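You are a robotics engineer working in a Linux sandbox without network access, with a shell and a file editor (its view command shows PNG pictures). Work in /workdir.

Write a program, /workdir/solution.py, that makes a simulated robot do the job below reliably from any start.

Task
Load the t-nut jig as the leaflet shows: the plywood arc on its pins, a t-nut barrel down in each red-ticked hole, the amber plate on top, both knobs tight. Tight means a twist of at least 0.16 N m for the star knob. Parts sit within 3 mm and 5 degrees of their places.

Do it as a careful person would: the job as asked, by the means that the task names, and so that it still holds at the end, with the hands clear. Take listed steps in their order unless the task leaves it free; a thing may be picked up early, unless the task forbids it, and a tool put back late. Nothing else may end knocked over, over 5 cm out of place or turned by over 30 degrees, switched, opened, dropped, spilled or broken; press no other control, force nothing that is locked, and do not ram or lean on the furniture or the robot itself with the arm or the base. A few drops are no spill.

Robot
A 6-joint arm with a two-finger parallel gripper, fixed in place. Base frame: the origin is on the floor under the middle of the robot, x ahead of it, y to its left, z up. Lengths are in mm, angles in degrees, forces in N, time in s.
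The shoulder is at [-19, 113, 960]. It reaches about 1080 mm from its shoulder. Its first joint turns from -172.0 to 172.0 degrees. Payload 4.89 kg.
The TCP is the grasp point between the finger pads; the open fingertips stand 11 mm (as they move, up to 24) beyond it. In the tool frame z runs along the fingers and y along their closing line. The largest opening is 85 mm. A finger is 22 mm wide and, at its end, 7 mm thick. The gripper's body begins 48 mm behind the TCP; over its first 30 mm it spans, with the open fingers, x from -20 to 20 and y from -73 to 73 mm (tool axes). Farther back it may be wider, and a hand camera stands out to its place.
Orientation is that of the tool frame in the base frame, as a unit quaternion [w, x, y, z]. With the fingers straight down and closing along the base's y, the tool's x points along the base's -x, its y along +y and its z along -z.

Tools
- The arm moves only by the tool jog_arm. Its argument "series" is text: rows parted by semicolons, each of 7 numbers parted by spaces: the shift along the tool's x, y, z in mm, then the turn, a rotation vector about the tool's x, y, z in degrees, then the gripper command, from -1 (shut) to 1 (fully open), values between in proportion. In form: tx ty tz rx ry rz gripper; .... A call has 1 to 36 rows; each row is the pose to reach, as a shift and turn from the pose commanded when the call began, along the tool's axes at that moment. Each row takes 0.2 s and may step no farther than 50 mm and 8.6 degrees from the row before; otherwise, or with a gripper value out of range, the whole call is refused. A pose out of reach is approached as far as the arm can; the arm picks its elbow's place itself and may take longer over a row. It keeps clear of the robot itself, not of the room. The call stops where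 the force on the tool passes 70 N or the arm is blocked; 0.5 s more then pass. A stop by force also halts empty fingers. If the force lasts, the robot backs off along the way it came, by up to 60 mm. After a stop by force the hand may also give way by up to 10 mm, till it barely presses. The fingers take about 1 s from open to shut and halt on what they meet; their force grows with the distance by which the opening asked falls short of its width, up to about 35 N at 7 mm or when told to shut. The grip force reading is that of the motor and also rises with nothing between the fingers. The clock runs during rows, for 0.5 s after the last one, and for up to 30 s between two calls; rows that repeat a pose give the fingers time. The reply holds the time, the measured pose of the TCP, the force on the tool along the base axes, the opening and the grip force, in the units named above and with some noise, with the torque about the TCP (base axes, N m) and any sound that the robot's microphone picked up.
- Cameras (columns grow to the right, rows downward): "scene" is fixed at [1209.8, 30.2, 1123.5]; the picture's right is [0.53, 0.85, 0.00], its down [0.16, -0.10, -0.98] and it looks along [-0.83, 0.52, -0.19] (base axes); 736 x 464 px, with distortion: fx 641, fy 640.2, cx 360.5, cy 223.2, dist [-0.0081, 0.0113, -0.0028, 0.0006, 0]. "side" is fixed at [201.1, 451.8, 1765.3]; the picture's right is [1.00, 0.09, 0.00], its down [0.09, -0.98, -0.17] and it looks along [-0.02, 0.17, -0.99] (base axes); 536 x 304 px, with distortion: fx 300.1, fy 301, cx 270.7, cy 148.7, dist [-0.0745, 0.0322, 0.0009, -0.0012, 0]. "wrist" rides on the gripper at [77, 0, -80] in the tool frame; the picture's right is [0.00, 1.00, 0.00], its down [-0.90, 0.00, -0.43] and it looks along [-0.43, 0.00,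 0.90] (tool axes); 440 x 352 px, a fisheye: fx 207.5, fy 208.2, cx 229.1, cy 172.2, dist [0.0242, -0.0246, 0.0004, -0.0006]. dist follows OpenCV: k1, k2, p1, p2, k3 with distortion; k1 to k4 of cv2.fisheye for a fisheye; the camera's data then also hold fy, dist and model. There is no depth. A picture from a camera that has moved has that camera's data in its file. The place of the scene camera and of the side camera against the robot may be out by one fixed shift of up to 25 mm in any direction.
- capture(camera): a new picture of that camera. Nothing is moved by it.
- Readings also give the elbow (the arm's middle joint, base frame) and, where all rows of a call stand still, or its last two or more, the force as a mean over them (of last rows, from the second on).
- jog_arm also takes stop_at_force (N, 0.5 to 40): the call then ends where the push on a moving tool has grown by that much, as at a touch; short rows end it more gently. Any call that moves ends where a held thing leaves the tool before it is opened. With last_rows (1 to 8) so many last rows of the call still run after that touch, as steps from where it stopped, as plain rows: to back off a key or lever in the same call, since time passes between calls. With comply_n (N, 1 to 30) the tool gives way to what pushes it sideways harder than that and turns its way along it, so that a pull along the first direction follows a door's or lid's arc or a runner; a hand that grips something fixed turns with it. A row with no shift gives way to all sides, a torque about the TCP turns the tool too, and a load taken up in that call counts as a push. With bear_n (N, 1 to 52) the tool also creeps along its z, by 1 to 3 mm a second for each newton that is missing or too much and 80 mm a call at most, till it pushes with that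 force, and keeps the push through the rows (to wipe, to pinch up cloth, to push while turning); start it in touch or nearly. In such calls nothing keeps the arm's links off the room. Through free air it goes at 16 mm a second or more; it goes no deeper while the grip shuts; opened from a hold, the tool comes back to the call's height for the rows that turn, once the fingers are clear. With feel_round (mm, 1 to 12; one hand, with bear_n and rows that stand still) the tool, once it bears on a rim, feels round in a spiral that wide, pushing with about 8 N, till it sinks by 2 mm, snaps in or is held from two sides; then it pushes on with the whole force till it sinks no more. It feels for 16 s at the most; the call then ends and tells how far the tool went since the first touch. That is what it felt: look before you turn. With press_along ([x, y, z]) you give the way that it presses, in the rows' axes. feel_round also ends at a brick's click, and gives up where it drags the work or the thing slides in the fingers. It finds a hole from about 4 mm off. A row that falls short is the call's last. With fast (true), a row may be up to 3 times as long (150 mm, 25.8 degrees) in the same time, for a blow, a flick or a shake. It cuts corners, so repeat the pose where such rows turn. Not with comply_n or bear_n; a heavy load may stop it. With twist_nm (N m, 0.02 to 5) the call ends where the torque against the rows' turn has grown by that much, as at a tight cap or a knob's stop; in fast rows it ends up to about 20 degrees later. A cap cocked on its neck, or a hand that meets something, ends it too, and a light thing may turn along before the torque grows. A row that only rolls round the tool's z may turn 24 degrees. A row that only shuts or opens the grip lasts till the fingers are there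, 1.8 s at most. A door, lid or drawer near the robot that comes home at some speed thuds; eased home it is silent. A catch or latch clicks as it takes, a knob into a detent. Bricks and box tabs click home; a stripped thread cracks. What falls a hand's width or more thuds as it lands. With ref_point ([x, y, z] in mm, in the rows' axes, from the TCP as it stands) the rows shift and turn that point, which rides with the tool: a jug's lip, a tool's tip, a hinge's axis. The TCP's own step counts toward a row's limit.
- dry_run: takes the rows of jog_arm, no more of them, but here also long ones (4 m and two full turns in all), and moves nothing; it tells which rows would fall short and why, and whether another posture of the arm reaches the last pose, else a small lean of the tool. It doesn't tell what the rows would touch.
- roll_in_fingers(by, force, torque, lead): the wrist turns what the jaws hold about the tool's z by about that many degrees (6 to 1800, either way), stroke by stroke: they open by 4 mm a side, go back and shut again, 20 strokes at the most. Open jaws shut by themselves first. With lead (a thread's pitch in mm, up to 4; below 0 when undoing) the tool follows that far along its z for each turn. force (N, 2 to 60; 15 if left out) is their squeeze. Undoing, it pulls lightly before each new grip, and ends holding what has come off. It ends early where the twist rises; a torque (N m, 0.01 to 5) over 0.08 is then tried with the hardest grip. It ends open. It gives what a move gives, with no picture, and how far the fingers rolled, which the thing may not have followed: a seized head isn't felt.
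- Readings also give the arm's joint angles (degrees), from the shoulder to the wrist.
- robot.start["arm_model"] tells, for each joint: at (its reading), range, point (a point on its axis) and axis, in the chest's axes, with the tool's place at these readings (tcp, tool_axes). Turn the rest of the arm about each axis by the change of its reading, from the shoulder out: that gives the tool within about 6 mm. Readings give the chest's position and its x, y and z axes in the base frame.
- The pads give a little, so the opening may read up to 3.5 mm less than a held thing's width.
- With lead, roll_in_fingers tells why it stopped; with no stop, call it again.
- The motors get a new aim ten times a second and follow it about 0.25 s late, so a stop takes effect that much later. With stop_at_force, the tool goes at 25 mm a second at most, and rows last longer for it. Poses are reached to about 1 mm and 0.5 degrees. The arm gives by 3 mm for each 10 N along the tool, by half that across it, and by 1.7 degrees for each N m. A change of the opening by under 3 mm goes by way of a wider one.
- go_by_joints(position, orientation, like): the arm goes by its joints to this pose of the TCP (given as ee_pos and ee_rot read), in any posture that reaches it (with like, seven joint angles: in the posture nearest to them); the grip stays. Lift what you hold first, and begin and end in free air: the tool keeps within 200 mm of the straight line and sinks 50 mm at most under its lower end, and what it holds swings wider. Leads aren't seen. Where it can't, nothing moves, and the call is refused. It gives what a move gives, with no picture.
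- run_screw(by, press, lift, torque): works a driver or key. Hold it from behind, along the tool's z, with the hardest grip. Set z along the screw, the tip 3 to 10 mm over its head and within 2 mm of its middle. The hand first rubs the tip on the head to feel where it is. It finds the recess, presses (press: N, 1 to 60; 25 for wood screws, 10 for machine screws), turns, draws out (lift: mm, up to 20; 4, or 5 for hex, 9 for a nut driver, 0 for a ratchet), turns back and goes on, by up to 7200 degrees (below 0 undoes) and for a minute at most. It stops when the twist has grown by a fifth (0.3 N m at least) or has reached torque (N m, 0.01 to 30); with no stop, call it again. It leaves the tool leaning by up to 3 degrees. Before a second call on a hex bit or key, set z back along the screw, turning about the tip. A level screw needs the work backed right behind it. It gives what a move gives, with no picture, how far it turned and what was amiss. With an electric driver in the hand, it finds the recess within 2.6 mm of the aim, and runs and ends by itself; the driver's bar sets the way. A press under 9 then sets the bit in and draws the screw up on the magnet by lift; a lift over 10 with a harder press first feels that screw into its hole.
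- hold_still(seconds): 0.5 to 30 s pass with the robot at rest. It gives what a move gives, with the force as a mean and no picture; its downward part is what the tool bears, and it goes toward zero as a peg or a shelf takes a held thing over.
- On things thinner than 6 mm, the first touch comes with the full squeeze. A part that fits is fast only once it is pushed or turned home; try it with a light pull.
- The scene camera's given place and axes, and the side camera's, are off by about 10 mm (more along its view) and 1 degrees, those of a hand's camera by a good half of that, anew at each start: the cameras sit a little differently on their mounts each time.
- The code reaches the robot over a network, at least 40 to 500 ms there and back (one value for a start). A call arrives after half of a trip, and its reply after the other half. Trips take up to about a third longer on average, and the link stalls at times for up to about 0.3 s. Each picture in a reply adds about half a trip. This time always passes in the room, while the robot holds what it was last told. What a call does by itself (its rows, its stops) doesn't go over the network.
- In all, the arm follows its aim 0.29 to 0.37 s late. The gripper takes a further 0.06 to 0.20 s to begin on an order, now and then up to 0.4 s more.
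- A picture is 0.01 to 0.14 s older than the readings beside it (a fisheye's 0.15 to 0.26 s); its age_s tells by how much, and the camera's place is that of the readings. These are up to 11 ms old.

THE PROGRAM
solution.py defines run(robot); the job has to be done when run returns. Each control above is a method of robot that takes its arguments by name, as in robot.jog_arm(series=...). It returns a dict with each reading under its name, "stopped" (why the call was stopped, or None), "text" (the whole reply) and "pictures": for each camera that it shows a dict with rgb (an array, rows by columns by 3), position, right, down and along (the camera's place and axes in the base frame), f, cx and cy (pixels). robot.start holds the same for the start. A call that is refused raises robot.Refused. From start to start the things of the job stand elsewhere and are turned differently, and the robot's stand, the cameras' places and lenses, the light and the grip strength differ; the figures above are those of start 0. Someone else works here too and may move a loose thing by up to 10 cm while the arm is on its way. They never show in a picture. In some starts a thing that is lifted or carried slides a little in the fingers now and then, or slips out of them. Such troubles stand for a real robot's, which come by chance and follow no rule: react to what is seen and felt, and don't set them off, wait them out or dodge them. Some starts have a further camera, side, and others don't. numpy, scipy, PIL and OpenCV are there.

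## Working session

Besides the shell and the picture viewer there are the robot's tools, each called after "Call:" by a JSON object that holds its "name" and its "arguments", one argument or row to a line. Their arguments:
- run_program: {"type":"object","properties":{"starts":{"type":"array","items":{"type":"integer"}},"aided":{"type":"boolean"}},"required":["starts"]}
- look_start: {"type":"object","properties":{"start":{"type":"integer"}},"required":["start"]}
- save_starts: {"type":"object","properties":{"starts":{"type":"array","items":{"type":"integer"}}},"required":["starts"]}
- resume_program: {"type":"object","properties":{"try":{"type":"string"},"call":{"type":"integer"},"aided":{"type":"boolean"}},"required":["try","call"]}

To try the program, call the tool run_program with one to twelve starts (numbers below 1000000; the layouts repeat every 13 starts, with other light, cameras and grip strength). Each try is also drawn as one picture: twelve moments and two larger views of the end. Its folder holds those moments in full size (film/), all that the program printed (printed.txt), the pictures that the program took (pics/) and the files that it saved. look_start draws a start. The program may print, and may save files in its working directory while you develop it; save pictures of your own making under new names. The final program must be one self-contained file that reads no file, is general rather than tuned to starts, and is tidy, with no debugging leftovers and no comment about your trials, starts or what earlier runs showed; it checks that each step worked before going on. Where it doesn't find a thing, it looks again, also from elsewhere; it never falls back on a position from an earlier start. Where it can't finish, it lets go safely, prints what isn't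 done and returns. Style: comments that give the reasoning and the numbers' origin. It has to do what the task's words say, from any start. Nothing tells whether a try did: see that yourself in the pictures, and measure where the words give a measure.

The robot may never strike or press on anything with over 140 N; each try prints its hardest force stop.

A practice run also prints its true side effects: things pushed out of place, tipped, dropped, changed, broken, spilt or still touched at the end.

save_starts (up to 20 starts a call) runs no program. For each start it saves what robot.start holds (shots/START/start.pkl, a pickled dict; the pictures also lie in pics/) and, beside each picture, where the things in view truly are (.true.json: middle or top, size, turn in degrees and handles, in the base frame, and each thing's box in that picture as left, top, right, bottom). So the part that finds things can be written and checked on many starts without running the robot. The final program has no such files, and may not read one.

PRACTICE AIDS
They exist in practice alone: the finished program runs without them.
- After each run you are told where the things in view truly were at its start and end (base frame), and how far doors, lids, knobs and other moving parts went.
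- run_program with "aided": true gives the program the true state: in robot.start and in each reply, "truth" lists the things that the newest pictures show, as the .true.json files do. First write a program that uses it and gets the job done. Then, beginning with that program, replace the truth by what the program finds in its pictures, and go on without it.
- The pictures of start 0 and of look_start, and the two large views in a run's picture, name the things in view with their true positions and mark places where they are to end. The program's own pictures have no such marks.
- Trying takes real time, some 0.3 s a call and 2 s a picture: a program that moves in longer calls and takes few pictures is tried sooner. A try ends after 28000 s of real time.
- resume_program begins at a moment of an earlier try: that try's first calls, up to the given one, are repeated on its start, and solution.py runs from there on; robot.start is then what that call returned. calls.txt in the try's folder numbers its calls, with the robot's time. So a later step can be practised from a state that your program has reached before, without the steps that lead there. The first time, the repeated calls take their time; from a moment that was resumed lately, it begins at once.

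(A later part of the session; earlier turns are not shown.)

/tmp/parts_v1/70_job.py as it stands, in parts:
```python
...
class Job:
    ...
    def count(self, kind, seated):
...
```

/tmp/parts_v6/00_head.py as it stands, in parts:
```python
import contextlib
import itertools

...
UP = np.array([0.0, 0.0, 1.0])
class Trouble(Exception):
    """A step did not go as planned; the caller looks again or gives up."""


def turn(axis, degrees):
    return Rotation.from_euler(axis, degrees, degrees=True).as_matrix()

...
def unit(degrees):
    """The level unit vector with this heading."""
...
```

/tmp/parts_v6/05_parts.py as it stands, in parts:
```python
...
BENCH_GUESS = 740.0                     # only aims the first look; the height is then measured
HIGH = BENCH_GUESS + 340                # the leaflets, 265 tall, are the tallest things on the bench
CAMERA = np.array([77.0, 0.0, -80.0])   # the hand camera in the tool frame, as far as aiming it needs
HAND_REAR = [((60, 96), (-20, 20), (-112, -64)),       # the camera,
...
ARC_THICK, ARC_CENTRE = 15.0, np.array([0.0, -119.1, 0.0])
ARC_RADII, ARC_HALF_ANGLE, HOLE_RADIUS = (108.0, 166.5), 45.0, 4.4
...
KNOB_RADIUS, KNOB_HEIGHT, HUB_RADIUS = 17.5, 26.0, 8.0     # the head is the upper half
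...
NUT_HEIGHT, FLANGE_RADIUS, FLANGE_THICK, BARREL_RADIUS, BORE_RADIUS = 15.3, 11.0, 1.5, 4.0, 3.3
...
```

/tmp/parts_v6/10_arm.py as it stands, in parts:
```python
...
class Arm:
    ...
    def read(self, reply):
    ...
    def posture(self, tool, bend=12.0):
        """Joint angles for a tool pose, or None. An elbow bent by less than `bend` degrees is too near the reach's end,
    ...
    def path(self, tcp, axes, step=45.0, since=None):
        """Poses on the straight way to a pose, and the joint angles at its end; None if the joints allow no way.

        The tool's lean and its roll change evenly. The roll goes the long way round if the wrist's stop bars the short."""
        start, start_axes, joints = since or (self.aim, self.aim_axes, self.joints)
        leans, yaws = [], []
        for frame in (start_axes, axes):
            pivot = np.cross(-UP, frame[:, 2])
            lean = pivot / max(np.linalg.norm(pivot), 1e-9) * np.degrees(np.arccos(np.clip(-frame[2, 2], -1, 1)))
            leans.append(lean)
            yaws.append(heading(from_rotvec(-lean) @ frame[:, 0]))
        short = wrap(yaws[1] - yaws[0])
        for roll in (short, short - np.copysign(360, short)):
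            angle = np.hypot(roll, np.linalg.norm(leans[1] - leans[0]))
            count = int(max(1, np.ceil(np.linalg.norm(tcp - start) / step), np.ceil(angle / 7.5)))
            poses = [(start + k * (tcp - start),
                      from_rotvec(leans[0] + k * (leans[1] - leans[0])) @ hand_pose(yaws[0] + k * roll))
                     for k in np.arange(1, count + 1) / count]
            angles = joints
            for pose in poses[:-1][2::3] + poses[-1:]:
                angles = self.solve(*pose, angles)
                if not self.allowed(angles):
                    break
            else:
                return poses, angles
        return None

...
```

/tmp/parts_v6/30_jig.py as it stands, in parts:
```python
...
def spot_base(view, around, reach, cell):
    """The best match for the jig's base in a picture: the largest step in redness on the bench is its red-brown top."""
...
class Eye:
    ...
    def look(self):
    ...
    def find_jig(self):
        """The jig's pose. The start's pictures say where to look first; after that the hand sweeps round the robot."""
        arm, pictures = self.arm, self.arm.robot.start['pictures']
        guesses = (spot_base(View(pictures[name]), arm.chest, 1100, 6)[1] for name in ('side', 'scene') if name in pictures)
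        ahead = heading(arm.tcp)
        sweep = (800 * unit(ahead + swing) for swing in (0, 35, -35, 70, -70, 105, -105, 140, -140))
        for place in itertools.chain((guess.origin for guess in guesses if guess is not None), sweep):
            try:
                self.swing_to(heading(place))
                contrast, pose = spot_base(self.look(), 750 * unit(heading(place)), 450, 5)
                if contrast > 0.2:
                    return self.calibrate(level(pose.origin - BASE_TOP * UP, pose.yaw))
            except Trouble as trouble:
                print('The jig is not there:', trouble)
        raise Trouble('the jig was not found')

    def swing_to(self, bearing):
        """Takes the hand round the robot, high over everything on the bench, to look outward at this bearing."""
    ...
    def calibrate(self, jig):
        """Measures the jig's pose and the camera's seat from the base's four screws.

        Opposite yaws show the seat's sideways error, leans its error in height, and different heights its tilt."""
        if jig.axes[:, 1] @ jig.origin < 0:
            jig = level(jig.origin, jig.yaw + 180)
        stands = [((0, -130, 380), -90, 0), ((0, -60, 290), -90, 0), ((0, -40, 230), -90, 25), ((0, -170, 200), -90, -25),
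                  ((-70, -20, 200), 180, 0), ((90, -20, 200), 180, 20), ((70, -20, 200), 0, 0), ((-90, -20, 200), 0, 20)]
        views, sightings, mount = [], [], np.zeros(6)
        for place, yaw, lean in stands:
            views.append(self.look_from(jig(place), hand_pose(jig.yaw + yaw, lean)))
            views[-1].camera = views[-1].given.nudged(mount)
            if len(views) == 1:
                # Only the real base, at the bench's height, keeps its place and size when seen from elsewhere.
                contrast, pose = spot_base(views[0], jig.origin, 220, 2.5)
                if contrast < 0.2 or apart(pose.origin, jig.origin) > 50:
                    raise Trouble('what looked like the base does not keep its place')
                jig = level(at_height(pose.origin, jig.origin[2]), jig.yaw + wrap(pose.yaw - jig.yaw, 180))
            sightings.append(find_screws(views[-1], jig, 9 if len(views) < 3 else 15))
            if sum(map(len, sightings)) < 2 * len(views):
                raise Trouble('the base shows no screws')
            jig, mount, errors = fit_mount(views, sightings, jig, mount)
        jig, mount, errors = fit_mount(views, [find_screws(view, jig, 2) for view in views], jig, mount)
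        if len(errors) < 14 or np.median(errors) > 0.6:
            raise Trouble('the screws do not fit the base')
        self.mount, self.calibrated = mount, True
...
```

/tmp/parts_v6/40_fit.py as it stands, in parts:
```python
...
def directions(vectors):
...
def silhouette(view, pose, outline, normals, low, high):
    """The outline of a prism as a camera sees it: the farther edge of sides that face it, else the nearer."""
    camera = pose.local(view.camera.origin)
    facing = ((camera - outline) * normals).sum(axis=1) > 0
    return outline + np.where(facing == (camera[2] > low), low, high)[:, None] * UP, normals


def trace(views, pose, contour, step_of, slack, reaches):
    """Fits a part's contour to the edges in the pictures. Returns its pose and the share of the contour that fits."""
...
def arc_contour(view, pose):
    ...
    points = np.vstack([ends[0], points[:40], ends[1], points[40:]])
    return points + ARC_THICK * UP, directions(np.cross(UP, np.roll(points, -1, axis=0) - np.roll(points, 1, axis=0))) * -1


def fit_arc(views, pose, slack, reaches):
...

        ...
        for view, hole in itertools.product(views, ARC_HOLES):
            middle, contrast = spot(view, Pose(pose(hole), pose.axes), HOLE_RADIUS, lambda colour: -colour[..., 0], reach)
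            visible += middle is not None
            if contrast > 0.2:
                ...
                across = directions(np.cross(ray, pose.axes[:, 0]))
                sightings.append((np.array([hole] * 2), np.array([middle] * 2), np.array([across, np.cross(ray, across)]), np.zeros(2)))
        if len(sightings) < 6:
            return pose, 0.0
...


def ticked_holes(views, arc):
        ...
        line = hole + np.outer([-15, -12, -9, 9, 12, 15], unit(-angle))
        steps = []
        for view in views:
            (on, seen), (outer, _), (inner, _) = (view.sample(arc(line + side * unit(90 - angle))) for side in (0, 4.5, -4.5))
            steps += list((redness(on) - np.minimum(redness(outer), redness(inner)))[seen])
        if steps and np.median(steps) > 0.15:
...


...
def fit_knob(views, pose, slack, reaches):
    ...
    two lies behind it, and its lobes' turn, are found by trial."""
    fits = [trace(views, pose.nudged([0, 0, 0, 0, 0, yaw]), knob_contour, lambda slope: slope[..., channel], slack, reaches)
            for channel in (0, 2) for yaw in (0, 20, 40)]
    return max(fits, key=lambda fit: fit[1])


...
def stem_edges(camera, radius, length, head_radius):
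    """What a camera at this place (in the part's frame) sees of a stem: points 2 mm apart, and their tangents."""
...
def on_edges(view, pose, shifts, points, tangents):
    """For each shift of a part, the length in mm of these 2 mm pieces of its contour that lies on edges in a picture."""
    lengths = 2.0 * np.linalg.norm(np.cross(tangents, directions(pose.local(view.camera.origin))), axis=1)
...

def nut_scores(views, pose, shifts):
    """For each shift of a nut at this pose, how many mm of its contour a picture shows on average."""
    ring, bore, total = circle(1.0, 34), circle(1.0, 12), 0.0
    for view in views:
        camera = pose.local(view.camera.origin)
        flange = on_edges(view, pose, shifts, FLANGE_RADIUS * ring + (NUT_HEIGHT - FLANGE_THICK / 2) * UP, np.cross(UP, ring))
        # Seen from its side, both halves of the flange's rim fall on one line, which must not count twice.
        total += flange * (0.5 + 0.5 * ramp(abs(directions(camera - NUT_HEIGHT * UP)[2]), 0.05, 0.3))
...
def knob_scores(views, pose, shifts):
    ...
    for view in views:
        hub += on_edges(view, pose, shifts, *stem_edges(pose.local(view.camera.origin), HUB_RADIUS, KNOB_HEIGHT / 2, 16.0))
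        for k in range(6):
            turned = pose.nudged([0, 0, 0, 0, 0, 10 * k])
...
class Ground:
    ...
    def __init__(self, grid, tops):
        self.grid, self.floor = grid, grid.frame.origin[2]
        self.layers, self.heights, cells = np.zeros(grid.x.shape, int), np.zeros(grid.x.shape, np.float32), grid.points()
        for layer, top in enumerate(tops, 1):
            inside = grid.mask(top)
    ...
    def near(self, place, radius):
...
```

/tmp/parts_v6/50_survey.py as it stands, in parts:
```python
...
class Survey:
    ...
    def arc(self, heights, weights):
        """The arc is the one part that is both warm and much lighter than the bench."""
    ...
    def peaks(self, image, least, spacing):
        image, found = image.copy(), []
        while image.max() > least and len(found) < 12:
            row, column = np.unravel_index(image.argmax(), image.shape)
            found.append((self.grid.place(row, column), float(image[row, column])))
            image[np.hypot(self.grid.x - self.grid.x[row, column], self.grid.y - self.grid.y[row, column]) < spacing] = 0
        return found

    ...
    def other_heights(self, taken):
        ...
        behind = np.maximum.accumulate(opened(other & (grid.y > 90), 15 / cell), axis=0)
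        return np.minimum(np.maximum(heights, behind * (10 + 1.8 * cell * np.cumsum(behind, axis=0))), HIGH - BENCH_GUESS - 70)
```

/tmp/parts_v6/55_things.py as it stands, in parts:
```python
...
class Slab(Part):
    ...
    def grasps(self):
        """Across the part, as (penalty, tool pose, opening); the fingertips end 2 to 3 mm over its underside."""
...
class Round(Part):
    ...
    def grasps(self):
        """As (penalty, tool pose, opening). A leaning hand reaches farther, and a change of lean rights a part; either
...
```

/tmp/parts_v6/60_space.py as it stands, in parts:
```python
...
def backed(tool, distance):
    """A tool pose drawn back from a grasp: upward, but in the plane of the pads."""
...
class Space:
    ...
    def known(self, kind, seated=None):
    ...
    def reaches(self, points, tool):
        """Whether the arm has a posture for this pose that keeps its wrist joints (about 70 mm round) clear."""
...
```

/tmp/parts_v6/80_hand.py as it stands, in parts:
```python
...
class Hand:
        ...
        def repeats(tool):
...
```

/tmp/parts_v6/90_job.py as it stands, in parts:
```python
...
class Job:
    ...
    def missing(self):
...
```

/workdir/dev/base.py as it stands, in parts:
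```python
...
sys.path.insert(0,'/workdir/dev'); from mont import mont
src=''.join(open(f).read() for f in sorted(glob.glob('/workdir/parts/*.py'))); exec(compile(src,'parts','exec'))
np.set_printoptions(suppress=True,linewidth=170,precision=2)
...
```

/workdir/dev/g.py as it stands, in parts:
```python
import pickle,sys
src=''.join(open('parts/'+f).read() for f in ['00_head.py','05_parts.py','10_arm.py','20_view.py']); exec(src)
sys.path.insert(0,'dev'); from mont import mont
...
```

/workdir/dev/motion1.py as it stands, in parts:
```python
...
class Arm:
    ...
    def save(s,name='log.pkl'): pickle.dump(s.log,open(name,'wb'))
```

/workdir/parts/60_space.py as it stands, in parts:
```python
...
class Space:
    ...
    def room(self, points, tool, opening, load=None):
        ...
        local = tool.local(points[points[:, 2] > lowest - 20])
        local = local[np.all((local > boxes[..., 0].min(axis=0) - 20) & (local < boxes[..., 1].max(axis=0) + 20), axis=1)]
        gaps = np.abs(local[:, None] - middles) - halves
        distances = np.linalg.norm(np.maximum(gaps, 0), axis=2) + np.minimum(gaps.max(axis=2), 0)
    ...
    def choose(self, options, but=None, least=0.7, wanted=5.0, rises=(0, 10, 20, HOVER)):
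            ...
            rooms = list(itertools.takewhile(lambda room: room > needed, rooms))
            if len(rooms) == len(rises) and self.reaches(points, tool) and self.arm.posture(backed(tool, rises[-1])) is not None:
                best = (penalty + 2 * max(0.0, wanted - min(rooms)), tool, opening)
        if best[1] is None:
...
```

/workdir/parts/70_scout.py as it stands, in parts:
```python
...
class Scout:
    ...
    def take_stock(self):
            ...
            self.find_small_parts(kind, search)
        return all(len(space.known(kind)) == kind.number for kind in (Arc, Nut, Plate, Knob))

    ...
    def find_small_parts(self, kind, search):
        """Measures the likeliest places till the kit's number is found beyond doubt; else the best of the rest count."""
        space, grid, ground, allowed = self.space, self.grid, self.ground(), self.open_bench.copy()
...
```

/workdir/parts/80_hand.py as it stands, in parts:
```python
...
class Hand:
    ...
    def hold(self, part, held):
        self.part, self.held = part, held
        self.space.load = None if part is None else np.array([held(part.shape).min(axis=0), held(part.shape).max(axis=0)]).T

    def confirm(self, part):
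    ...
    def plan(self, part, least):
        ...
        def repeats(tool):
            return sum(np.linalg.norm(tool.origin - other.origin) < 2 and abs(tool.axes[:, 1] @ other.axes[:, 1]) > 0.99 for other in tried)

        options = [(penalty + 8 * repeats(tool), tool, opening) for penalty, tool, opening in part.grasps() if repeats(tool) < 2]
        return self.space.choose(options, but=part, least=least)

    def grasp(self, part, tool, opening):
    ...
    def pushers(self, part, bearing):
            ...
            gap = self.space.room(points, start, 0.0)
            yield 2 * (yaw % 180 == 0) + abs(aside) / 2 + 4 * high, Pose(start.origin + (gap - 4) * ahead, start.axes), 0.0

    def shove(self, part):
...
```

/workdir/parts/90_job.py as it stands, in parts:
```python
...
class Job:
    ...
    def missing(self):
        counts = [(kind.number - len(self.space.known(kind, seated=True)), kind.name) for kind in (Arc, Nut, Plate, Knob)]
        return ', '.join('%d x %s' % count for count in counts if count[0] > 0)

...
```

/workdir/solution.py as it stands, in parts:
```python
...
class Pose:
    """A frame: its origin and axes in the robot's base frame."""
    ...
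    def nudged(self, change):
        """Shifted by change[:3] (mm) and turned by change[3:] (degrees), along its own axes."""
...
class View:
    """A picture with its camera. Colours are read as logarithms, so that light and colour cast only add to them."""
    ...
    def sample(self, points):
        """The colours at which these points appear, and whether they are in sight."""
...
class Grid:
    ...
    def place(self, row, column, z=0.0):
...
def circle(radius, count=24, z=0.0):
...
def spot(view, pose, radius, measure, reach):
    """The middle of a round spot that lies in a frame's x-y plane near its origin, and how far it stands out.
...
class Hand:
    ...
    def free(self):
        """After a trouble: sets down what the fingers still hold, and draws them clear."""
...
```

View /workdir/start0/pics/000_scene.png

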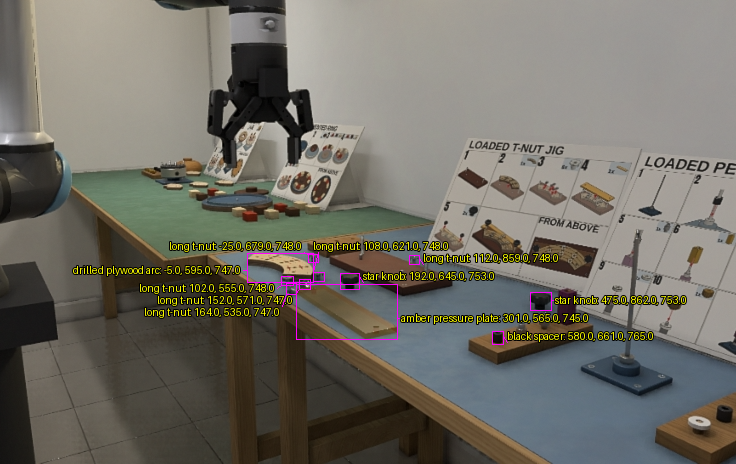

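```bash
cd /workdir; cat > /tmp/tidy.py <<'EOF'
import re
def sub(path, old, new):
    p='/workdir/parts/'+path
    s=open(p).read()
    assert s.count(old)==1,(path,old,s.count(old))
    open(p,'w').write(s.replace(old,new))

sub('00_head.py','import contextlib\n','''"""Loads the t-nut jig: the arc on its pins, a t-nut in each red-ticked hole, the amber plate, and both knobs tight.

The fixed cameras are out by more than a hole's play, so they only say where to look. The hand camera is calibrated on
the four screws of the jig's base; it then surveys the bench and measures each part from near. A part is looked at
again before it is gripped, in the fingers, and in its seat, and it is lowered into that seat by feel. Whenever a
check fails, the hand sets down what it holds and the bench is surveyed anew.

Lengths are in mm, angles in degrees and forces in N.
"""
import contextlib
''')

sub('10_arm.py','''        The tool's lean and its roll change evenly. The roll goes the long way round if the wrist's stop bars the short."""''',
'''        The tool's lean and roll change evenly. The roll goes the long way round if the wrist's stop bars the short."""''')

sub('30_jig.py','''        guesses = (spot_base(View(pictures[name]), arm.chest, 1100, 6)[1] for name in ('side', 'scene') if name in pictures)
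''','''        fixed = [View(pictures[name]) for name in ('side', 'scene') if name in pictures]
        guesses = (spot_base(view, arm.chest, 1100, 6)[1] for view in fixed)
''')
sub('30_jig.py','''        stands = [((0, -130, 380), -90, 0), ((0, -60, 290), -90, 0), ((0, -40, 230), -90, 25), ((0, -170, 200), -90, -25),
                  ((-70, -20, 200), 180, 0), ((90, -20, 200), 180, 20), ((70, -20, 200), 0, 0), ((-90, -20, 200), 0, 20)]
''','''        stands = [((0, -130, 380), -90, 0), ((0, -60, 290), -90, 0),
                  ((0, -40, 230), -90, 25), ((0, -170, 200), -90, -25),
                  ((-70, -20, 200), 180, 0), ((90, -20, 200), 180, 20),
                  ((70, -20, 200), 0, 0), ((-90, -20, 200), 0, 20)]
''')

sub('40_fit.py','''    return points + ARC_THICK * UP, directions(np.cross(UP, np.roll(points, -1, axis=0) - np.roll(points, 1, axis=0))) * -1
''','''    tangents = np.roll(points, -1, axis=0) - np.roll(points, 1, axis=0)
    return points + ARC_THICK * UP, directions(np.cross(tangents, UP))
''')
sub('40_fit.py','''            middle, contrast = spot(view, Pose(pose(hole), pose.axes), HOLE_RADIUS, lambda colour: -colour[..., 0], reach)
''','''            mouth = Pose(pose(hole), pose.axes)
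            middle, contrast = spot(view, mouth, HOLE_RADIUS, lambda colour: -colour[..., 0], reach)
''')
sub('40_fit.py','''                sightings.append((np.array([hole] * 2), np.array([middle] * 2), np.array([across, np.cross(ray, across)]), np.zeros(2)))
''','''                normals = np.array([across, np.cross(ray, across)])
                sightings.append((np.array([hole] * 2), np.array([middle] * 2), normals, np.zeros(2)))
''')
sub('40_fit.py','''        steps = []
        for view in views:
            (on, seen), (outer, _), (inner, _) = (view.sample(arc(line + side * unit(90 - angle))) for side in (0, 4.5, -4.5))
''','''        lanes, steps = [arc(line + side * unit(90 - angle)) for side in (0, 4.5, -4.5)], []
        for view in views:
            (on, seen), (outer, _), (inner, _) = map(view.sample, lanes)
''')
sub('40_fit.py','''    fits = [trace(views, pose.nudged([0, 0, 0, 0, 0, yaw]), knob_contour, lambda slope: slope[..., channel], slack, reaches)
            for channel in (0, 2) for yaw in (0, 20, 40)]
''','''    starts = [pose.nudged([0, 0, 0, 0, 0, yaw]) for yaw in (0, 20, 40)]
    fits = [trace(views, start, knob_contour, lambda slope: slope[..., channel], slack, reaches)
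            for channel in (0, 2) for start in starts]
''')
sub('40_fit.py','''    """For each shift of a part, the length in mm of these 2 mm pieces of its contour that lies on edges in a picture."""''',
'''    """For each shift of a part, how many mm of its contour, given in 2 mm pieces, lie on edges in a picture."""''')
sub('40_fit.py','''    ring, bore, total = circle(1.0, 34), circle(1.0, 12), 0.0
''','''    ring, bore, total = circle(1.0, 34), circle(1.0, 12), 0.0
    brim = FLANGE_RADIUS * ring + (NUT_HEIGHT - FLANGE_THICK / 2) * UP
''')
sub('40_fit.py','''        flange = on_edges(view, pose, shifts, FLANGE_RADIUS * ring + (NUT_HEIGHT - FLANGE_THICK / 2) * UP, np.cross(UP, ring))
''','''        flange = on_edges(view, pose, shifts, brim, np.cross(UP, ring))
''')
sub('40_fit.py','''        hub += on_edges(view, pose, shifts, *stem_edges(pose.local(view.camera.origin), HUB_RADIUS, KNOB_HEIGHT / 2, 16.0))
''','''        camera = pose.local(view.camera.origin)
        hub += on_edges(view, pose, shifts, *stem_edges(camera, HUB_RADIUS, KNOB_HEIGHT / 2, 16.0))
''')
sub('40_fit.py','''        self.grid, self.floor = grid, grid.frame.origin[2]
        self.layers, self.heights, cells = np.zeros(grid.x.shape, int), np.zeros(grid.x.shape, np.float32), grid.points()
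''','''        self.grid, self.floor, cells = grid, grid.frame.origin[2], grid.points()
        self.layers, self.heights = np.zeros(grid.x.shape, int), np.zeros(grid.x.shape, np.float32)
''')

sub('50_survey.py','''        image, found = image.copy(), []
''','''        grid, image, found = self.grid, image.copy(), []
''')
sub('50_survey.py','''            found.append((self.grid.place(row, column), float(image[row, column])))
            image[np.hypot(self.grid.x - self.grid.x[row, column], self.grid.y - self.grid.y[row, column]) < spacing] = 0
''','''            found.append((grid.place(row, column), float(image[row, column])))
            image[np.hypot(grid.x - grid.x[row, column], grid.y - grid.y[row, column]) < spacing] = 0
''')
sub('50_survey.py','''        return np.minimum(np.maximum(heights, behind * (10 + 1.8 * cell * np.cumsum(behind, axis=0))), HIGH - BENCH_GUESS - 70)
''','''        leaflets = behind * (10 + 1.8 * cell * np.cumsum(behind, axis=0))
        return np.minimum(np.maximum(heights, leaflets), TALLEST)
''')
sub('05_parts.py','''HIGH = BENCH_GUESS + 340                # the leaflets, 265 tall, are the tallest things on the bench
''','''TALLEST = 270.0                         # the leaflets are the tallest things on the bench,
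HIGH = BENCH_GUESS + TALLEST + 70       # and at this height the hand passes over them
''')

sub('60_space.py','''        local = local[np.all((local > boxes[..., 0].min(axis=0) - 20) & (local < boxes[..., 1].max(axis=0) + 20), axis=1)]
''','''        low, high = boxes[..., 0].min(axis=0), boxes[..., 1].max(axis=0)
        local = local[np.all((local > low - 20) & (local < high + 20), axis=1)]
''')
sub('60_space.py','''            if len(rooms) == len(rises) and self.reaches(points, tool) and self.arm.posture(backed(tool, rises[-1])) is not None:
''','''            clear = len(rooms) == len(rises) and self.reaches(points, tool)
            if clear and self.arm.posture(backed(tool, rises[-1])) is not None:
''')
sub('70_scout.py','''        """Measures the likeliest places till the kit's number is found beyond doubt; else the best of the rest count."""''',
'''        """Measures the likeliest places till the kit's number is found for sure; else the best of the rest count."""''')

sub('80_hand.py','''        self.part, self.held = part, held
        self.space.load = None if part is None else np.array([held(part.shape).min(axis=0), held(part.shape).max(axis=0)]).T
''','''        self.part, self.held, self.space.load = part, held, None
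        if part:
            points = held(part.shape)
            self.space.load = np.column_stack([points.min(axis=0), points.max(axis=0)])
''')
sub('80_hand.py','''            return sum(np.linalg.norm(tool.origin - other.origin) < 2 and abs(tool.axes[:, 1] @ other.axes[:, 1]) > 0.99 for other in tried)
''','''            alike = [other for other in tried if abs(tool.axes[:, 1] @ other.axes[:, 1]) > 0.99]
            return sum(np.linalg.norm(tool.origin - other.origin) < 2 for other in alike)
''')
sub('80_hand.py','''        options = [(penalty + 8 * repeats(tool), tool, opening) for penalty, tool, opening in part.grasps() if repeats(tool) < 2]
''','''        options = [(penalty + 8 * repeats(tool), tool, opening)
                   for penalty, tool, opening in part.grasps() if repeats(tool) < 2]
''')
sub('80_hand.py','''            yield 2 * (yaw % 180 == 0) + abs(aside) / 2 + 4 * high, Pose(start.origin + (gap - 4) * ahead, start.axes), 0.0
''','''            penalty = 2 * (yaw % 180 == 0) + abs(aside) / 2 + 4 * high
            yield penalty, Pose(start.origin + (gap - 4) * ahead, start.axes), 0.0
''')
sub('90_job.py','''        counts = [(kind.number - len(self.space.known(kind, seated=True)), kind.name) for kind in (Arc, Nut, Plate, Knob)]
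''','''        counts = [(kind.number - len(self.space.known(kind, seated=True)), kind.name) for kind in KIT]
''')
sub('70_scout.py','''for kind in (Arc, Nut, Plate, Knob))''','''for kind in KIT)''')
s=open('/workdir/parts/55_things.py').read()
open('/workdir/parts/55_things.py','w').write(s.rstrip('\n')+'\n\n\nKIT = (Arc, Nut, Plate, Knob)\n')
EOF
python3 /tmp/tidy.py && awk 'length>120{print FILENAME":"FNR": "$0}' parts/*.py; sh dev/build.sh final; python3 -m pyflakes solution.py 2>&1 | head; cat dev/trace.py | head -80
```

```text
1926 solution.py
python3.13: No module named pyflakes


# ---- dev only: records pictures, truth and a trace
import pickle, time, traceback
np.set_printoptions(suppress=True,linewidth=170,precision=2)
TAG=[]; T0=time.time(); STATE={}; TR=open('trace.txt','w'); SPY=[]; NP=[0]
def tr(*a): print(' '*len(TAG),*a,file=TR,flush=True)
class Spy:
    def __init__(s,robot): s._r=robot; s.last=robot.start; s.truth=robot.start.get('truth'); s.n=0; SPY.append(s)
    def __getattr__(s,k):
        f=getattr(s._r,k)
        if not callable(f) or k=='Refused': return f
        def g(**kw):
            r=f(**kw); s.n+=1
            if k=='capture':
                s.truth=r.get('truth'); pic=r['pictures'][kw['camera']]
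                e=dict(tag='/'.join(TAG),call=s.n,pos=s.last['ee_pos'],rot=s.last['ee_rot'],w=s.last['gripper_width'],pic=pic,truth=s.truth,cam=kw['camera'],state=dict(STATE))
                with open('log.pkls','ab') as fh: pickle.dump(e,fh)
                tr('#%d pic %d'%(s.n,NP[0])); NP[0]+=1
            elif 'ee_pos' in r:
                s.last=r
                if k!='hold_still':
                    w,x,y,z=r['ee_rot']; R=Rotation.from_quat([x,y,z,w]).as_matrix(); o={a:b for a,b in kw.items() if a!='series'}
                    tr('#%d %s t%.0f'%(s.n,k[:4],r['t']),np.array(r['ee_pos']),'yaw %.2f lean %.2f side %.2f w %.1f'%(heading(R[:,1])+90,np.degrees(np.arctan2(R[2,0],-R[2,2])),np.degrees(np.arcsin(R[2,1])),r['gripper_width']),'F',np.array(r['contact_force']),'rows',kw.get('series','').count(';')+1,o or '',(r['stopped'] or '')[:110],r.get('sounds') or r.get('sound') or '')
                if r.get('stopped') and 'as was asked' not in r['stopped'] or 'sound' in r['text'].lower(): tr('TEXT',r['text'][:300].replace('\n',' | '),'...',r['text'][-300:].replace('\n',' | '))
            return r
        return g
def desc(v):
    if isinstance(v,Part): return '%s@%s/%d%s'%(type(v).__name__,v.middle,v.tilt,' s%.2f'%v.score if hasattr(v,'score') else '')
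    if isinstance(v,Pose): return 'P(%s rv%s)'%(v.origin,rotvec(v.axes))
    if isinstance(v,type): return v.__name__
    if isinstance(v,(list,tuple)): return '['+' '.join(desc(x) for x in v[:3])+']'
    if isinstance(v,View): return 'V'
    if isinstance(v,float): return '%.2f'%v
    return str(v)[:60]
def true_of(part,place):
    T=[t for t in SPY[0].truth or [] if {'Arc':'plywood arc','Plate':'amber','Knob':'star knob','Nut':'long t-nut'}[type(part).__name__] in t['name']]
    if not T: return ''
    t=min(T,key=lambda t:np.linalg.norm(place-t['centre'])); return 'TRUE %s yaw %s tilt %s'%(t['centre'],t['yaw'],t['tilt'])
def watch(cls,name,quiet=False):
    f=getattr(cls,name)
    def g(self,*a,**k):
        t=time.time()
        if isinstance(self,Scout): STATE.update(mount=self.eye.mount,jig=(self.jig.origin,self.jig.yaw))
        if not quiet: tr('>',name,' '.join(desc(x) for x in a))
        TAG.append(name)
        try: r=f(self,*a,**k)
        except Trouble as e: TAG.pop(); tr('<!',name,e); raise
        TAG.pop()
        extra=''
        if name=='strayed': extra='of %s rel %s %s'%(desc(a[1]),desc(a[1].inverse().times(r[0])) if r[0] else '',true_of(self,a[1].origin))
        if name=='locate': extra=desc(self)+' yaw %.1f '%self.pose.yaw+true_of(self,self.middle)
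        if r is not None or time.time()-t>20: tr('<',name,desc(r),extra,'%.0fs'%(time.time()-t))
        return r
    setattr(cls,name,g)
for c in (Job,Hand,Scout):
    for n in dir(c):
        if n[0]!='_' and n not in ('hold','look_at','look_over','work','lift','sits','missing','clearance','landing_lean','over','plan','find_slabs','find_small_parts','ground','blank','take_any','pushers','squarely_held') and callable(getattr(c,n)): watch(c,n)
watch(Hand,'over',True); watch(Eye,'find_jig')
for c in (Part,Slab,Round):
    for n in ('strayed','locate'):
        if n in c.__dict__ and (c,n)!=(Part,'strayed') : watch(c,n,True)
Slab.strayed=Part.strayed; watch(Slab,'strayed',True)
for n in ('knobs','nuts'):
    def wrapf(f,n=n):
        def g(self,*a):
            r=f(self,*a); tr('CAND',n,' '.join('(%.0f,%.0f)'%(p[0],p[1]) for p in r)); return r
        return g
    setattr(Survey,n,wrapf(getattr(Survey,n)))
_trace=trace
def trace(*a):
    r=_trace(*a); tr('   share %.2f'%r[1]) if 'strayed' in TAG and a[2] is not knob_contour else None; return r
_run=run
def run(robot):
    try: _run(Spy(robot))
    except Exception: tr(traceback.format_exc()); print(traceback.format_exc()[-900:])
    print('real %.0f sim %.0f pics %d'%(time.time()-T0,SPY[0].last['t'],NP[0]))
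```

```bash
cd /workdir; cat > /tmp/tidy2.py <<'EOF'
exec(open('/tmp/tidy.py').read().split("sub('00_head.py'")[0])
sub('00_head.py','''    """A step did not go as planned; the caller looks again or gives up."""
''','''    """A step did not go as planned; the caller looks again or gives up."""


FAILURES = (Trouble, ValueError, IndexError)    # numpy raises the last two where a picture leaves nothing to measure
''')
sub('30_jig.py','''            except Trouble as trouble:
                print('The jig is not there:', trouble)''','''            except FAILURES as trouble:
                print('The jig is not there:', trouble)''')
sub('90_job.py','''            except Trouble as trouble:
                print('Looking again''','''            except FAILURES as trouble:
                print('Looking again''')
sub('90_job.py','''    except Trouble as trouble:
        print('Not finished: %s. Still to be loaded: %s.' % (trouble, job.missing()))
        with contextlib.suppress(Trouble):
            job.hand.free()
''','''    except FAILURES as trouble:
        print('Not finished: %s. Still to be loaded: %s.' % (trouble, job.missing()))
        with contextlib.suppress(*FAILURES):
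            job.hand.free()
''')
EOF
python3 /tmp/tidy2.py && awk 'length>120{print FILENAME":"FNR": "$0}' parts/*.py; sh dev/build.sh final; python3 -c "import solution; print('ok')"; md5sum solution.py
```

```text
1929 solution.py
ok
9d0d3d6b207541d9cc0096a3eabdbaaf  solution.py
```

Call:
{"name": "run_program", "arguments": {
  "starts": [104,105,106,107,108,109,110],
  "aided": false
}}

```text
start 104: the program ran to its end; ended at 1046 s after 443 calls; force stops 0; side effects: none; picture: runs/021_start104/film.png
truly, at the start (base frame, mm): drilled plywood arc middle [-5.0, 595.0, 747.0], turned 5.0 degrees; long t-nut middle [152.0, 571.0, 747.0], turned 85.0 degrees; long t-nut middle [102.0, 555.0, 748.0], turned 55.0 degrees; long t-nut middle [108.0, 621.0, 748.0], turned 160.0 degrees; long t-nut middle [164.0, 535.0, 747.0], turned 126.0 degrees; long t-nut middle [-25.0, 679.0, 748.0], turned 130.0 degrees; long t-nut middle [112.0, 859.0, 748.0], turned -41.0 degrees; amber pressure plate middle [301.0, 565.0, 745.0], turned 177.0 degrees; star knob middle [475.0, 862.0, 753.0], turned -97.0 degrees; star knob middle [192.0, 645.0, 753.0], turned 15.0 degrees
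truly, at the end (base frame, mm): drilled plywood arc middle [150.0, 764.0, 765.0], turned 0.0 degrees; long t-nut middle [206.0, 775.0, 774.0], turned 128.0 degrees; long t-nut middle [105.0, 752.0, 774.0], turned 54.0 degrees; long t-nut middle [95.0, 776.0, 774.0], turned -169.0 degrees; long t-nut middle [196.0, 752.0, 774.0], turned -179.0 degrees; long t-nut middle [151.0, 774.0, 774.0], turned 115.0 degrees; long t-nut middle [150.0, 799.0, 774.0], turned -55.0 degrees; amber pressure plate middle [150.0, 774.0, 786.0], turned 180.0 degrees; star knob middle [266.0, 773.0, 805.0], turned -86.0 degrees; star knob middle [34.0, 773.0, 805.0], turned 36.0 degrees; t-nut board middle [-85.0, 788.0, 749.0], turned 0.0 degrees; leaflet middle [269.0, 1035.0, 873.0], turned 9.0 degrees

start 105: the program ran to its end; ended at 2174 s after 916 calls; force stops 0; side effects: none; picture: runs/021_start105/film.png
truly, at the start (base frame, mm): drilled plywood arc middle [481.0, 458.0, 747.0], turned -40.0 degrees; long t-nut middle [680.0, 585.0, 748.0], turned -34.0 degrees; long t-nut middle [423.0, 564.0, 748.0], turned 107.0 degrees; long t-nut middle [512.0, 505.0, 748.0], turned 95.0 degrees; long t-nut middle [471.0, 422.0, 747.0], turned -76.0 degrees; long t-nut middle [517.0, 335.0, 748.0], turned 84.0 degrees; long t-nut middle [467.0, 546.0, 748.0], turned 170.0 degrees; amber pressure plate middle [737.0, 196.0, 745.0], turned -30.0 degrees; star knob middle [950.0, 244.0, 753.0], turned 24.0 degrees; star knob middle [961.0, 345.0, 753.0], turned -137.0 degrees; t-nut board middle [568.0, 617.0, 749.0], turned -45.0 degrees
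truly, at the end (base frame, mm): drilled plywood arc middle [717.0, 434.0, 765.0], turned -45.0 degrees; long t-nut middle [742.0, 459.0, 774.0], turned -49.0 degrees; long t-nut middle [677.0, 457.0, 774.0], turned 77.0 degrees; long t-nut middle [724.0, 441.0, 774.0], turned 81.0 degrees; long t-nut middle [741.0, 393.0, 774.0], turned -111.0 degrees; long t-nut middle [765.0, 403.0, 774.0], turned 175.0 degrees; long t-nut middle [686.0, 481.0, 774.0], turned -173.0 degrees; amber pressure plate middle [723.0, 440.0, 786.0], turned -45.0 degrees; star knob middle [641.0, 523.0, 805.0], turned 46.0 degrees; star knob middle [805.0, 359.0, 805.0], turned -130.0 degrees; t-nut board middle [568.0, 617.0, 749.0], turned -45.0 degrees; leaflet middle [798.0, 657.0, 873.0], turned -48.0 degrees
Looking again: the plywood arc is not where it was measured.
Looking again: the held thing left the tool.
Looking again: the held thing left the tool.

start 106: the program ran to its end; ended at 1059 s after 410 calls; force stops 0; side effects: none; picture: runs/021_start106/film.png
truly, at the start (base frame, mm): drilled plywood arc middle [128.0, 680.0, 747.0], turned 1.0 degrees; long t-nut middle [341.0, 636.0, 748.0], turned -61.0 degrees; long t-nut middle [15.0, 844.0, 748.0], turned -176.0 degrees; long t-nut middle [180.0, 578.0, 748.0], turned -98.0 degrees; long t-nut middle [316.0, 564.0, 748.0], turned 176.0 degrees; long t-nut middle [247.0, 886.0, 748.0], turned 160.0 degrees; long t-nut middle [352.0, 720.0, 748.0], turned 42.0 degrees; amber pressure plate middle [562.0, 628.0, 745.0], turned 4.0 degrees; star knob middle [571.0, 843.0, 753.0], turned -9.0 degrees; star knob middle [615.0, 771.0, 753.0], turned 103.0 degrees
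truly, at the end (base frame, mm): drilled plywood arc middle [350.0, 814.0, 765.0], turned 0.0 degrees; long t-nut middle [350.0, 824.0, 774.0], turned -61.0 degrees; long t-nut middle [395.0, 802.0, 774.0], turned 155.0 degrees; long t-nut middle [304.0, 802.0, 774.0], turned -97.0 degrees; long t-nut middle [294.0, 826.0, 774.0], turned -138.0 degrees; long t-nut middle [405.0, 825.0, 774.0], turned 129.0 degrees; long t-nut middle [350.0, 849.0, 774.0], turned 58.0 degrees; amber pressure plate middle [349.0, 822.0, 786.0], turned 0.0 degrees; star knob middle [466.0, 823.0, 805.0], turned -15.0 degrees; star knob middle [234.0, 823.0, 805.0], turned 154.0 degrees; t-nut board middle [115.0, 838.0, 749.0], turned 0.0 degrees; leaflet middle [436.0, 1056.0, 873.0], turned -3.0 degrees

start 107: the program ran to its end; ended at 1203 s after 550 calls; force stops 0; side effects: none; picture: runs/021_start107/film.png
truly, at the start (base frame, mm): drilled plywood arc middle [648.0, 226.0, 747.0], turned -95.0 degrees; long t-nut middle [724.0, 225.0, 748.0], turned -151.0 degrees; long t-nut middle [576.0, 162.0, 748.0], turned -12.0 degrees; long t-nut middle [982.0, 316.0, 748.0], turned 12.0 degrees; long t-nut middle [598.0, 75.0, 748.0], turned -39.0 degrees; long t-nut middle [836.0, 385.0, 748.0], turned 14.0 degrees; long t-nut middle [682.0, 140.0, 748.0], turned -37.0 degrees; amber pressure plate middle [687.0, -155.0, 745.0], turned -66.0 degrees; star knob middle [888.0, -185.0, 753.0], turned -1.0 degrees; star knob middle [830.0, -237.0, 753.0], turned 140.0 degrees
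truly, at the end (base frame, mm): drilled plywood arc middle [814.0, 49.0, 765.0], turned -90.0 degrees; long t-nut middle [849.0, 49.0, 774.0], turned -165.0 degrees; long t-nut middle [826.0, 105.0, 774.0], turned 3.0 degrees; long t-nut middle [826.0, -6.0, 774.0], turned -16.0 degrees; long t-nut middle [802.0, 95.0, 774.0], turned -39.0 degrees; long t-nut middle [802.0, 4.0, 774.0], turned -15.0 degrees; long t-nut middle [824.0, 49.0, 774.0], turned -51.0 degrees; amber pressure plate middle [823.0, 49.0, 786.0], turned 90.0 degrees; star knob middle [823.0, -66.0, 805.0], turned 17.0 degrees; star knob middle [823.0, 166.0, 805.0], turned 169.0 degrees; t-nut board middle [838.0, 285.0, 749.0], turned -90.0 degrees; leaflet middle [1069.0, 58.0, 873.0], turned -98.0 degrees
Looking again: the t-nut has slid in the fingers.

start 108: the program ran to its end; ended at 1061 s after 410 calls; force stops 0; side effects: none; picture: runs/021_start108/film.png
truly, at the start (base frame, mm): drilled plywood arc middle [645.0, -332.0, 747.0], turned -139.0 degrees; long t-nut middle [730.0, -448.0, 747.0], turned -97.0 degrees; long t-nut middle [600.0, -248.0, 748.0], turned 156.0 degrees; long t-nut middle [479.0, -361.0, 748.0], turned -30.0 degrees; long t-nut middle [851.0, -287.0, 748.0], turned -77.0 degrees; long t-nut middle [801.0, -274.0, 748.0], turned 117.0 degrees; long t-nut middle [707.0, -541.0, 748.0], turned 29.0 degrees; amber pressure plate middle [344.0, -593.0, 745.0], turned -163.0 degrees; star knob middle [475.0, -736.0, 753.0], turned 144.0 degrees; star knob middle [386.0, -779.0, 753.0], turned -13.0 degrees; black spacer middle [234.0, -771.0, 765.0], turned -135.0 degrees; end bushing middle [268.0, -805.0, 767.0], turned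 -135.0 degrees; middle bushing middle [302.0, -839.0, 770.0], turned -135.0 degrees; left peg board middle [285.0, -822.0, 760.0], turned -135.0 degrees; purple pen blank middle [336.0, -873.0, 784.0], turned -135.0 degrees
truly, at the end (base frame, mm): drilled plywood arc middle [611.0, -540.0, 765.0], turned -135.0 degrees; long t-nut middle [658.0, -509.0, 774.0], turned 142.0 degrees; long t-nut middle [634.0, -500.0, 774.0], turned -44.0 degrees; long t-nut middle [570.0, -564.0, 774.0], turned -107.0 degrees; long t-nut middle [617.0, -547.0, 774.0], turned 85.0 degrees; long t-nut middle [636.0, -566.0, 774.0], turned 30.0 degrees; amber pressure plate middle [617.0, -546.0, 786.0], turned -135.0 degrees; star knob middle [535.0, -629.0, 805.0], turned 151.0 degrees; star knob middle [699.0, -464.0, 805.0], turned 15.0 degrees; t-nut board middle [794.0, -391.0, 749.0], turned -135.0 degrees; leaflet middle [769.0, -764.0, 873.0], turned -125.0 degrees

start 109: the program ran to its end; ended at 1668 s after 644 calls; force stops 0; side effects: none; picture: runs/021_start109/film.png
truly, at the start (base frame, mm): drilled plywood arc middle [598.0, -584.0, 747.0], turned 169.0 degrees; long t-nut middle [506.0, -683.0, 748.0], turned 164.0 degrees; long t-nut middle [574.0, -531.0, 748.0], turned 167.0 degrees; long t-nut middle [721.0, -688.0, 748.0], turned 95.0 degrees; long t-nut middle [554.0, -708.0, 748.0], turned 106.0 degrees; long t-nut middle [688.0, -637.0, 748.0], turned 162.0 degrees; long t-nut middle [418.0, -574.0, 748.0], turned 34.0 degrees; amber pressure plate middle [190.0, -593.0, 745.0], turned 1.0 degrees; star knob middle [79.0, -785.0, 753.0], turned -13.0 degrees; star knob middle [378.0, -652.0, 753.0], turned -146.0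 degrees
truly, at the end (base frame, mm): drilled plywood arc middle [400.0, -764.0, 765.0], turned -180.0 degrees; long t-nut middle [455.0, -775.0, 774.0], turned -162.0 degrees; long t-nut middle [345.0, -776.0, 774.0], turned 69.0 degrees; long t-nut middle [355.0, -752.0, 774.0], turned 96.0 degrees; long t-nut middle [401.0, -774.0, 774.0], turned 27.0 degrees; long t-nut middle [400.0, -799.0, 774.0], turned 134.0 degrees; long t-nut middle [446.0, -751.0, 774.0], turned 34.0 degrees; amber pressure plate middle [400.0, -773.0, 786.0], turned 0.0 degrees; star knob middle [284.0, -773.0, 805.0], turned 2.0 degrees; star knob middle [516.0, -773.0, 805.0], turned -146.0 degrees; t-nut board middle [635.0, -788.0, 749.0], turned 180.0 degrees; leaflet middle [268.0, -996.0, 873.0], turned 178.0 degrees
Looking again: the held thing left the tool.
Looking again: the held thing left the tool.

start 110: the program ran to its end; ended at 1246 s after 535 calls; force stops 0; side effects: none; picture: runs/021_start110/film.png
truly, at the start (base frame, mm): drilled plywood arc middle [232.0, 613.0, 747.0], turned 2.0 degrees; long t-nut middle [340.0, 525.0, 748.0], turned 139.0 degrees; long t-nut middle [315.0, 850.0, 748.0], turned -44.0 degrees; long t-nut middle [15.0, 716.0, 748.0], turned -146.0 degrees; long t-nut middle [454.0, 657.0, 748.0], turned 161.0 degrees; long t-nut middle [137.0, 664.0, 748.0], turned 176.0 degrees; long t-nut middle [219.0, 556.0, 748.0], turned 17.0 degrees; amber pressure plate middle [555.0, 590.0, 745.0], turned 1.0 degrees; star knob middle [549.0, 789.0, 753.0], turned -81.0 degrees; star knob middle [454.0, 870.0, 753.0], turned -95.0 degrees
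truly, at the end (base frame, mm): drilled plywood arc middle [350.0, 763.0, 765.0], turned 0.0 degrees; long t-nut middle [295.0, 775.0, 774.0], turned -177.0 degrees; long t-nut middle [405.0, 775.0, 774.0], turned -58.0 degrees; long t-nut middle [350.0, 799.0, 774.0], turned -157.0 degrees; long t-nut middle [395.0, 751.0, 774.0], turned 162.0 degrees; long t-nut middle [350.0, 773.0, 774.0], turned 178.0 degrees; long t-nut middle [305.0, 752.0, 774.0], turned 17.0 degrees; amber pressure plate middle [350.0, 773.0, 786.0], turned 0.0 degrees; star knob middle [234.0, 773.0, 805.0], turned -44.0 degrees; star knob middle [466.0, 773.0, 805.0], turned -88.0 degrees; t-nut board middle [115.0, 788.0, 749.0], turned 0.0 degrees; leaflet middle [399.0, 1059.0, 873.0], turned -6.0 degrees
Looking again: the t-nut has slid in the fingers.
```

View /workdir/runs/021_start108/film.png

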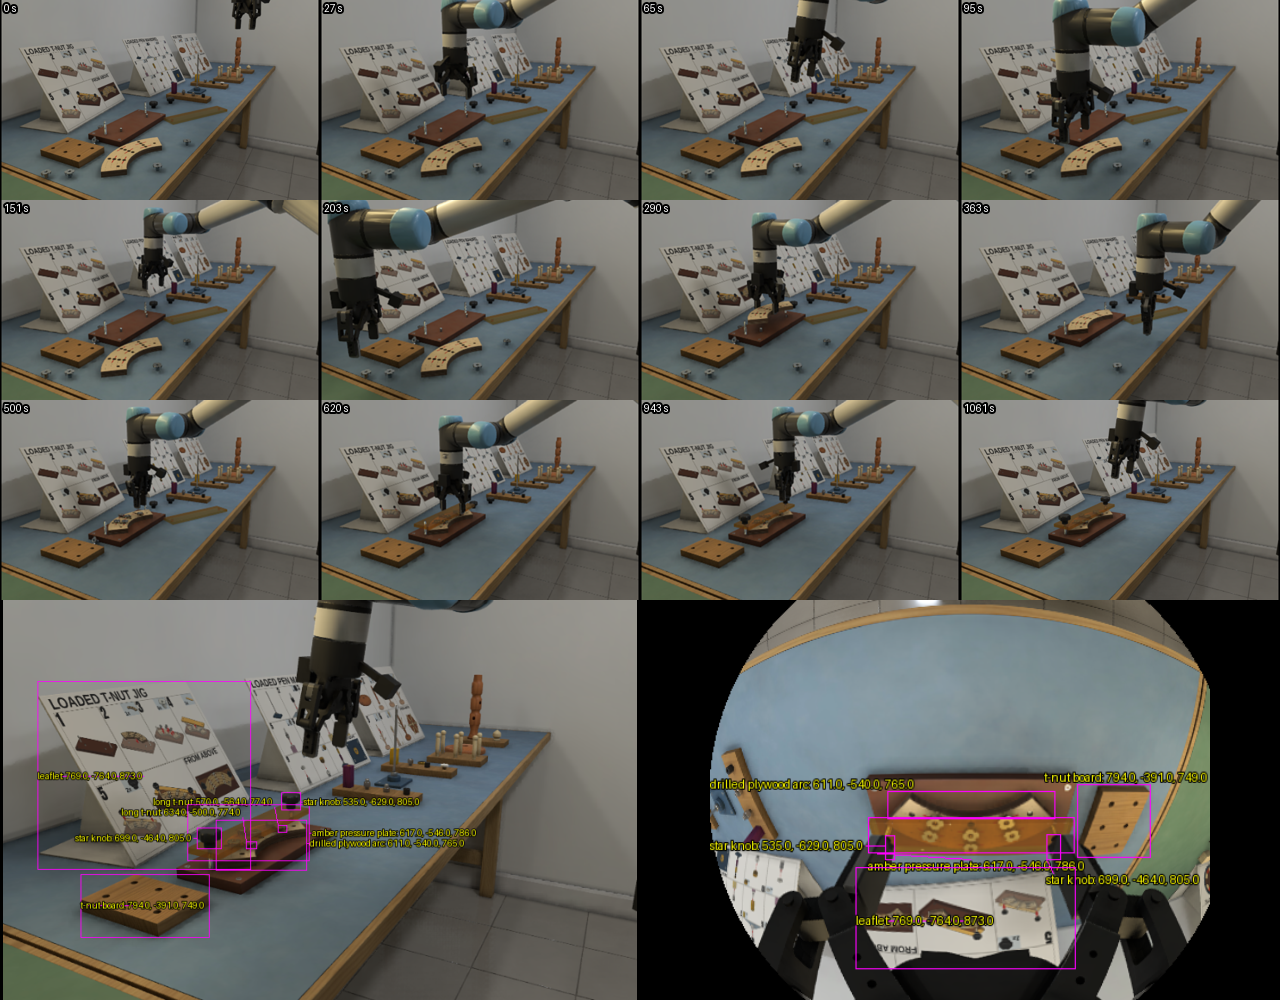

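```bash
cd /workdir; ls runs/021_start108 runs/021_start108/film; ls runs/021_start108/pics | tail -5; tail -30 runs/021_start108/calls.txt | cut -c1-260
```

```text
runs/021_start108:
calls.txt
film
film.png
pics
printed.txt
solution.py

runs/021_start108/film:
00_0s.png
01_27s.png
02_65s.png
03_95s.png
04_151s.png
05_203s.png
06_290s.png
07_363s.png
08_500s.png
09_620s.png
10_943s.png
11_1061s.png
444_wrist.png
456_wrist.json
456_wrist.png
459_wrist.json
459_wrist.png
381 847.5 s jog_arm
382 848.7 s hold_still
383 849.0 s capture
384 854.9 s jog_arm
385 856.0 s jog_arm
386 857.2 s hold_still
387 857.5 s capture
388 861.3 s jog_arm
389 862.5 s hold_still
390 862.8 s capture
391 865.2 s jog_arm
392 867.3 s jog_arm
393 869.1 s jog_arm
394 870.2 s jog_arm
395 871.4 s hold_still
396 871.7 s capture
397 874.4 s jog_arm
398 876.3 s jog_arm
399 942.6 s roll_in_fingers
400 1008.5 s roll_in_fingers
401 1044.3 s roll_in_fingers
402 1045.6 s jog_arm
403 1047.7 s jog_arm
404 1049.5 s jog_arm
405 1050.8 s hold_still
406 1051.0 s capture
407 1054.9 s jog_arm
408 1056.2 s hold_still
409 1056.4 s capture
410 1060.6 s jog_arm
```

```bash
cd /workdir; cat > dev/ends.py <<'EOF'
import sys, numpy as np
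from PIL import Image, ImageDraw
tiles=[]
for r in sys.argv[1:]:
    im=Image.open('runs/%s/film.png'%r).convert('RGB').crop((740,720,1180,920)).resize((792,360),Image.LANCZOS)
    ImageDraw.Draw(im).text((4,4),r,fill=(255,255,255)); tiles.append(im)
W=2; H=(len(tiles)+1)//2
out=Image.new('RGB',(792*W,360*H))
for i,t in enumerate(tiles): out.paste(t,(792*(i%W),360*(i//W)))
out.save('/tmp/ends.png')
EOF
python3 dev/ends.py 021_start10{4,5,6,7,8,9} 021_start110
```

```text
(no output)
```

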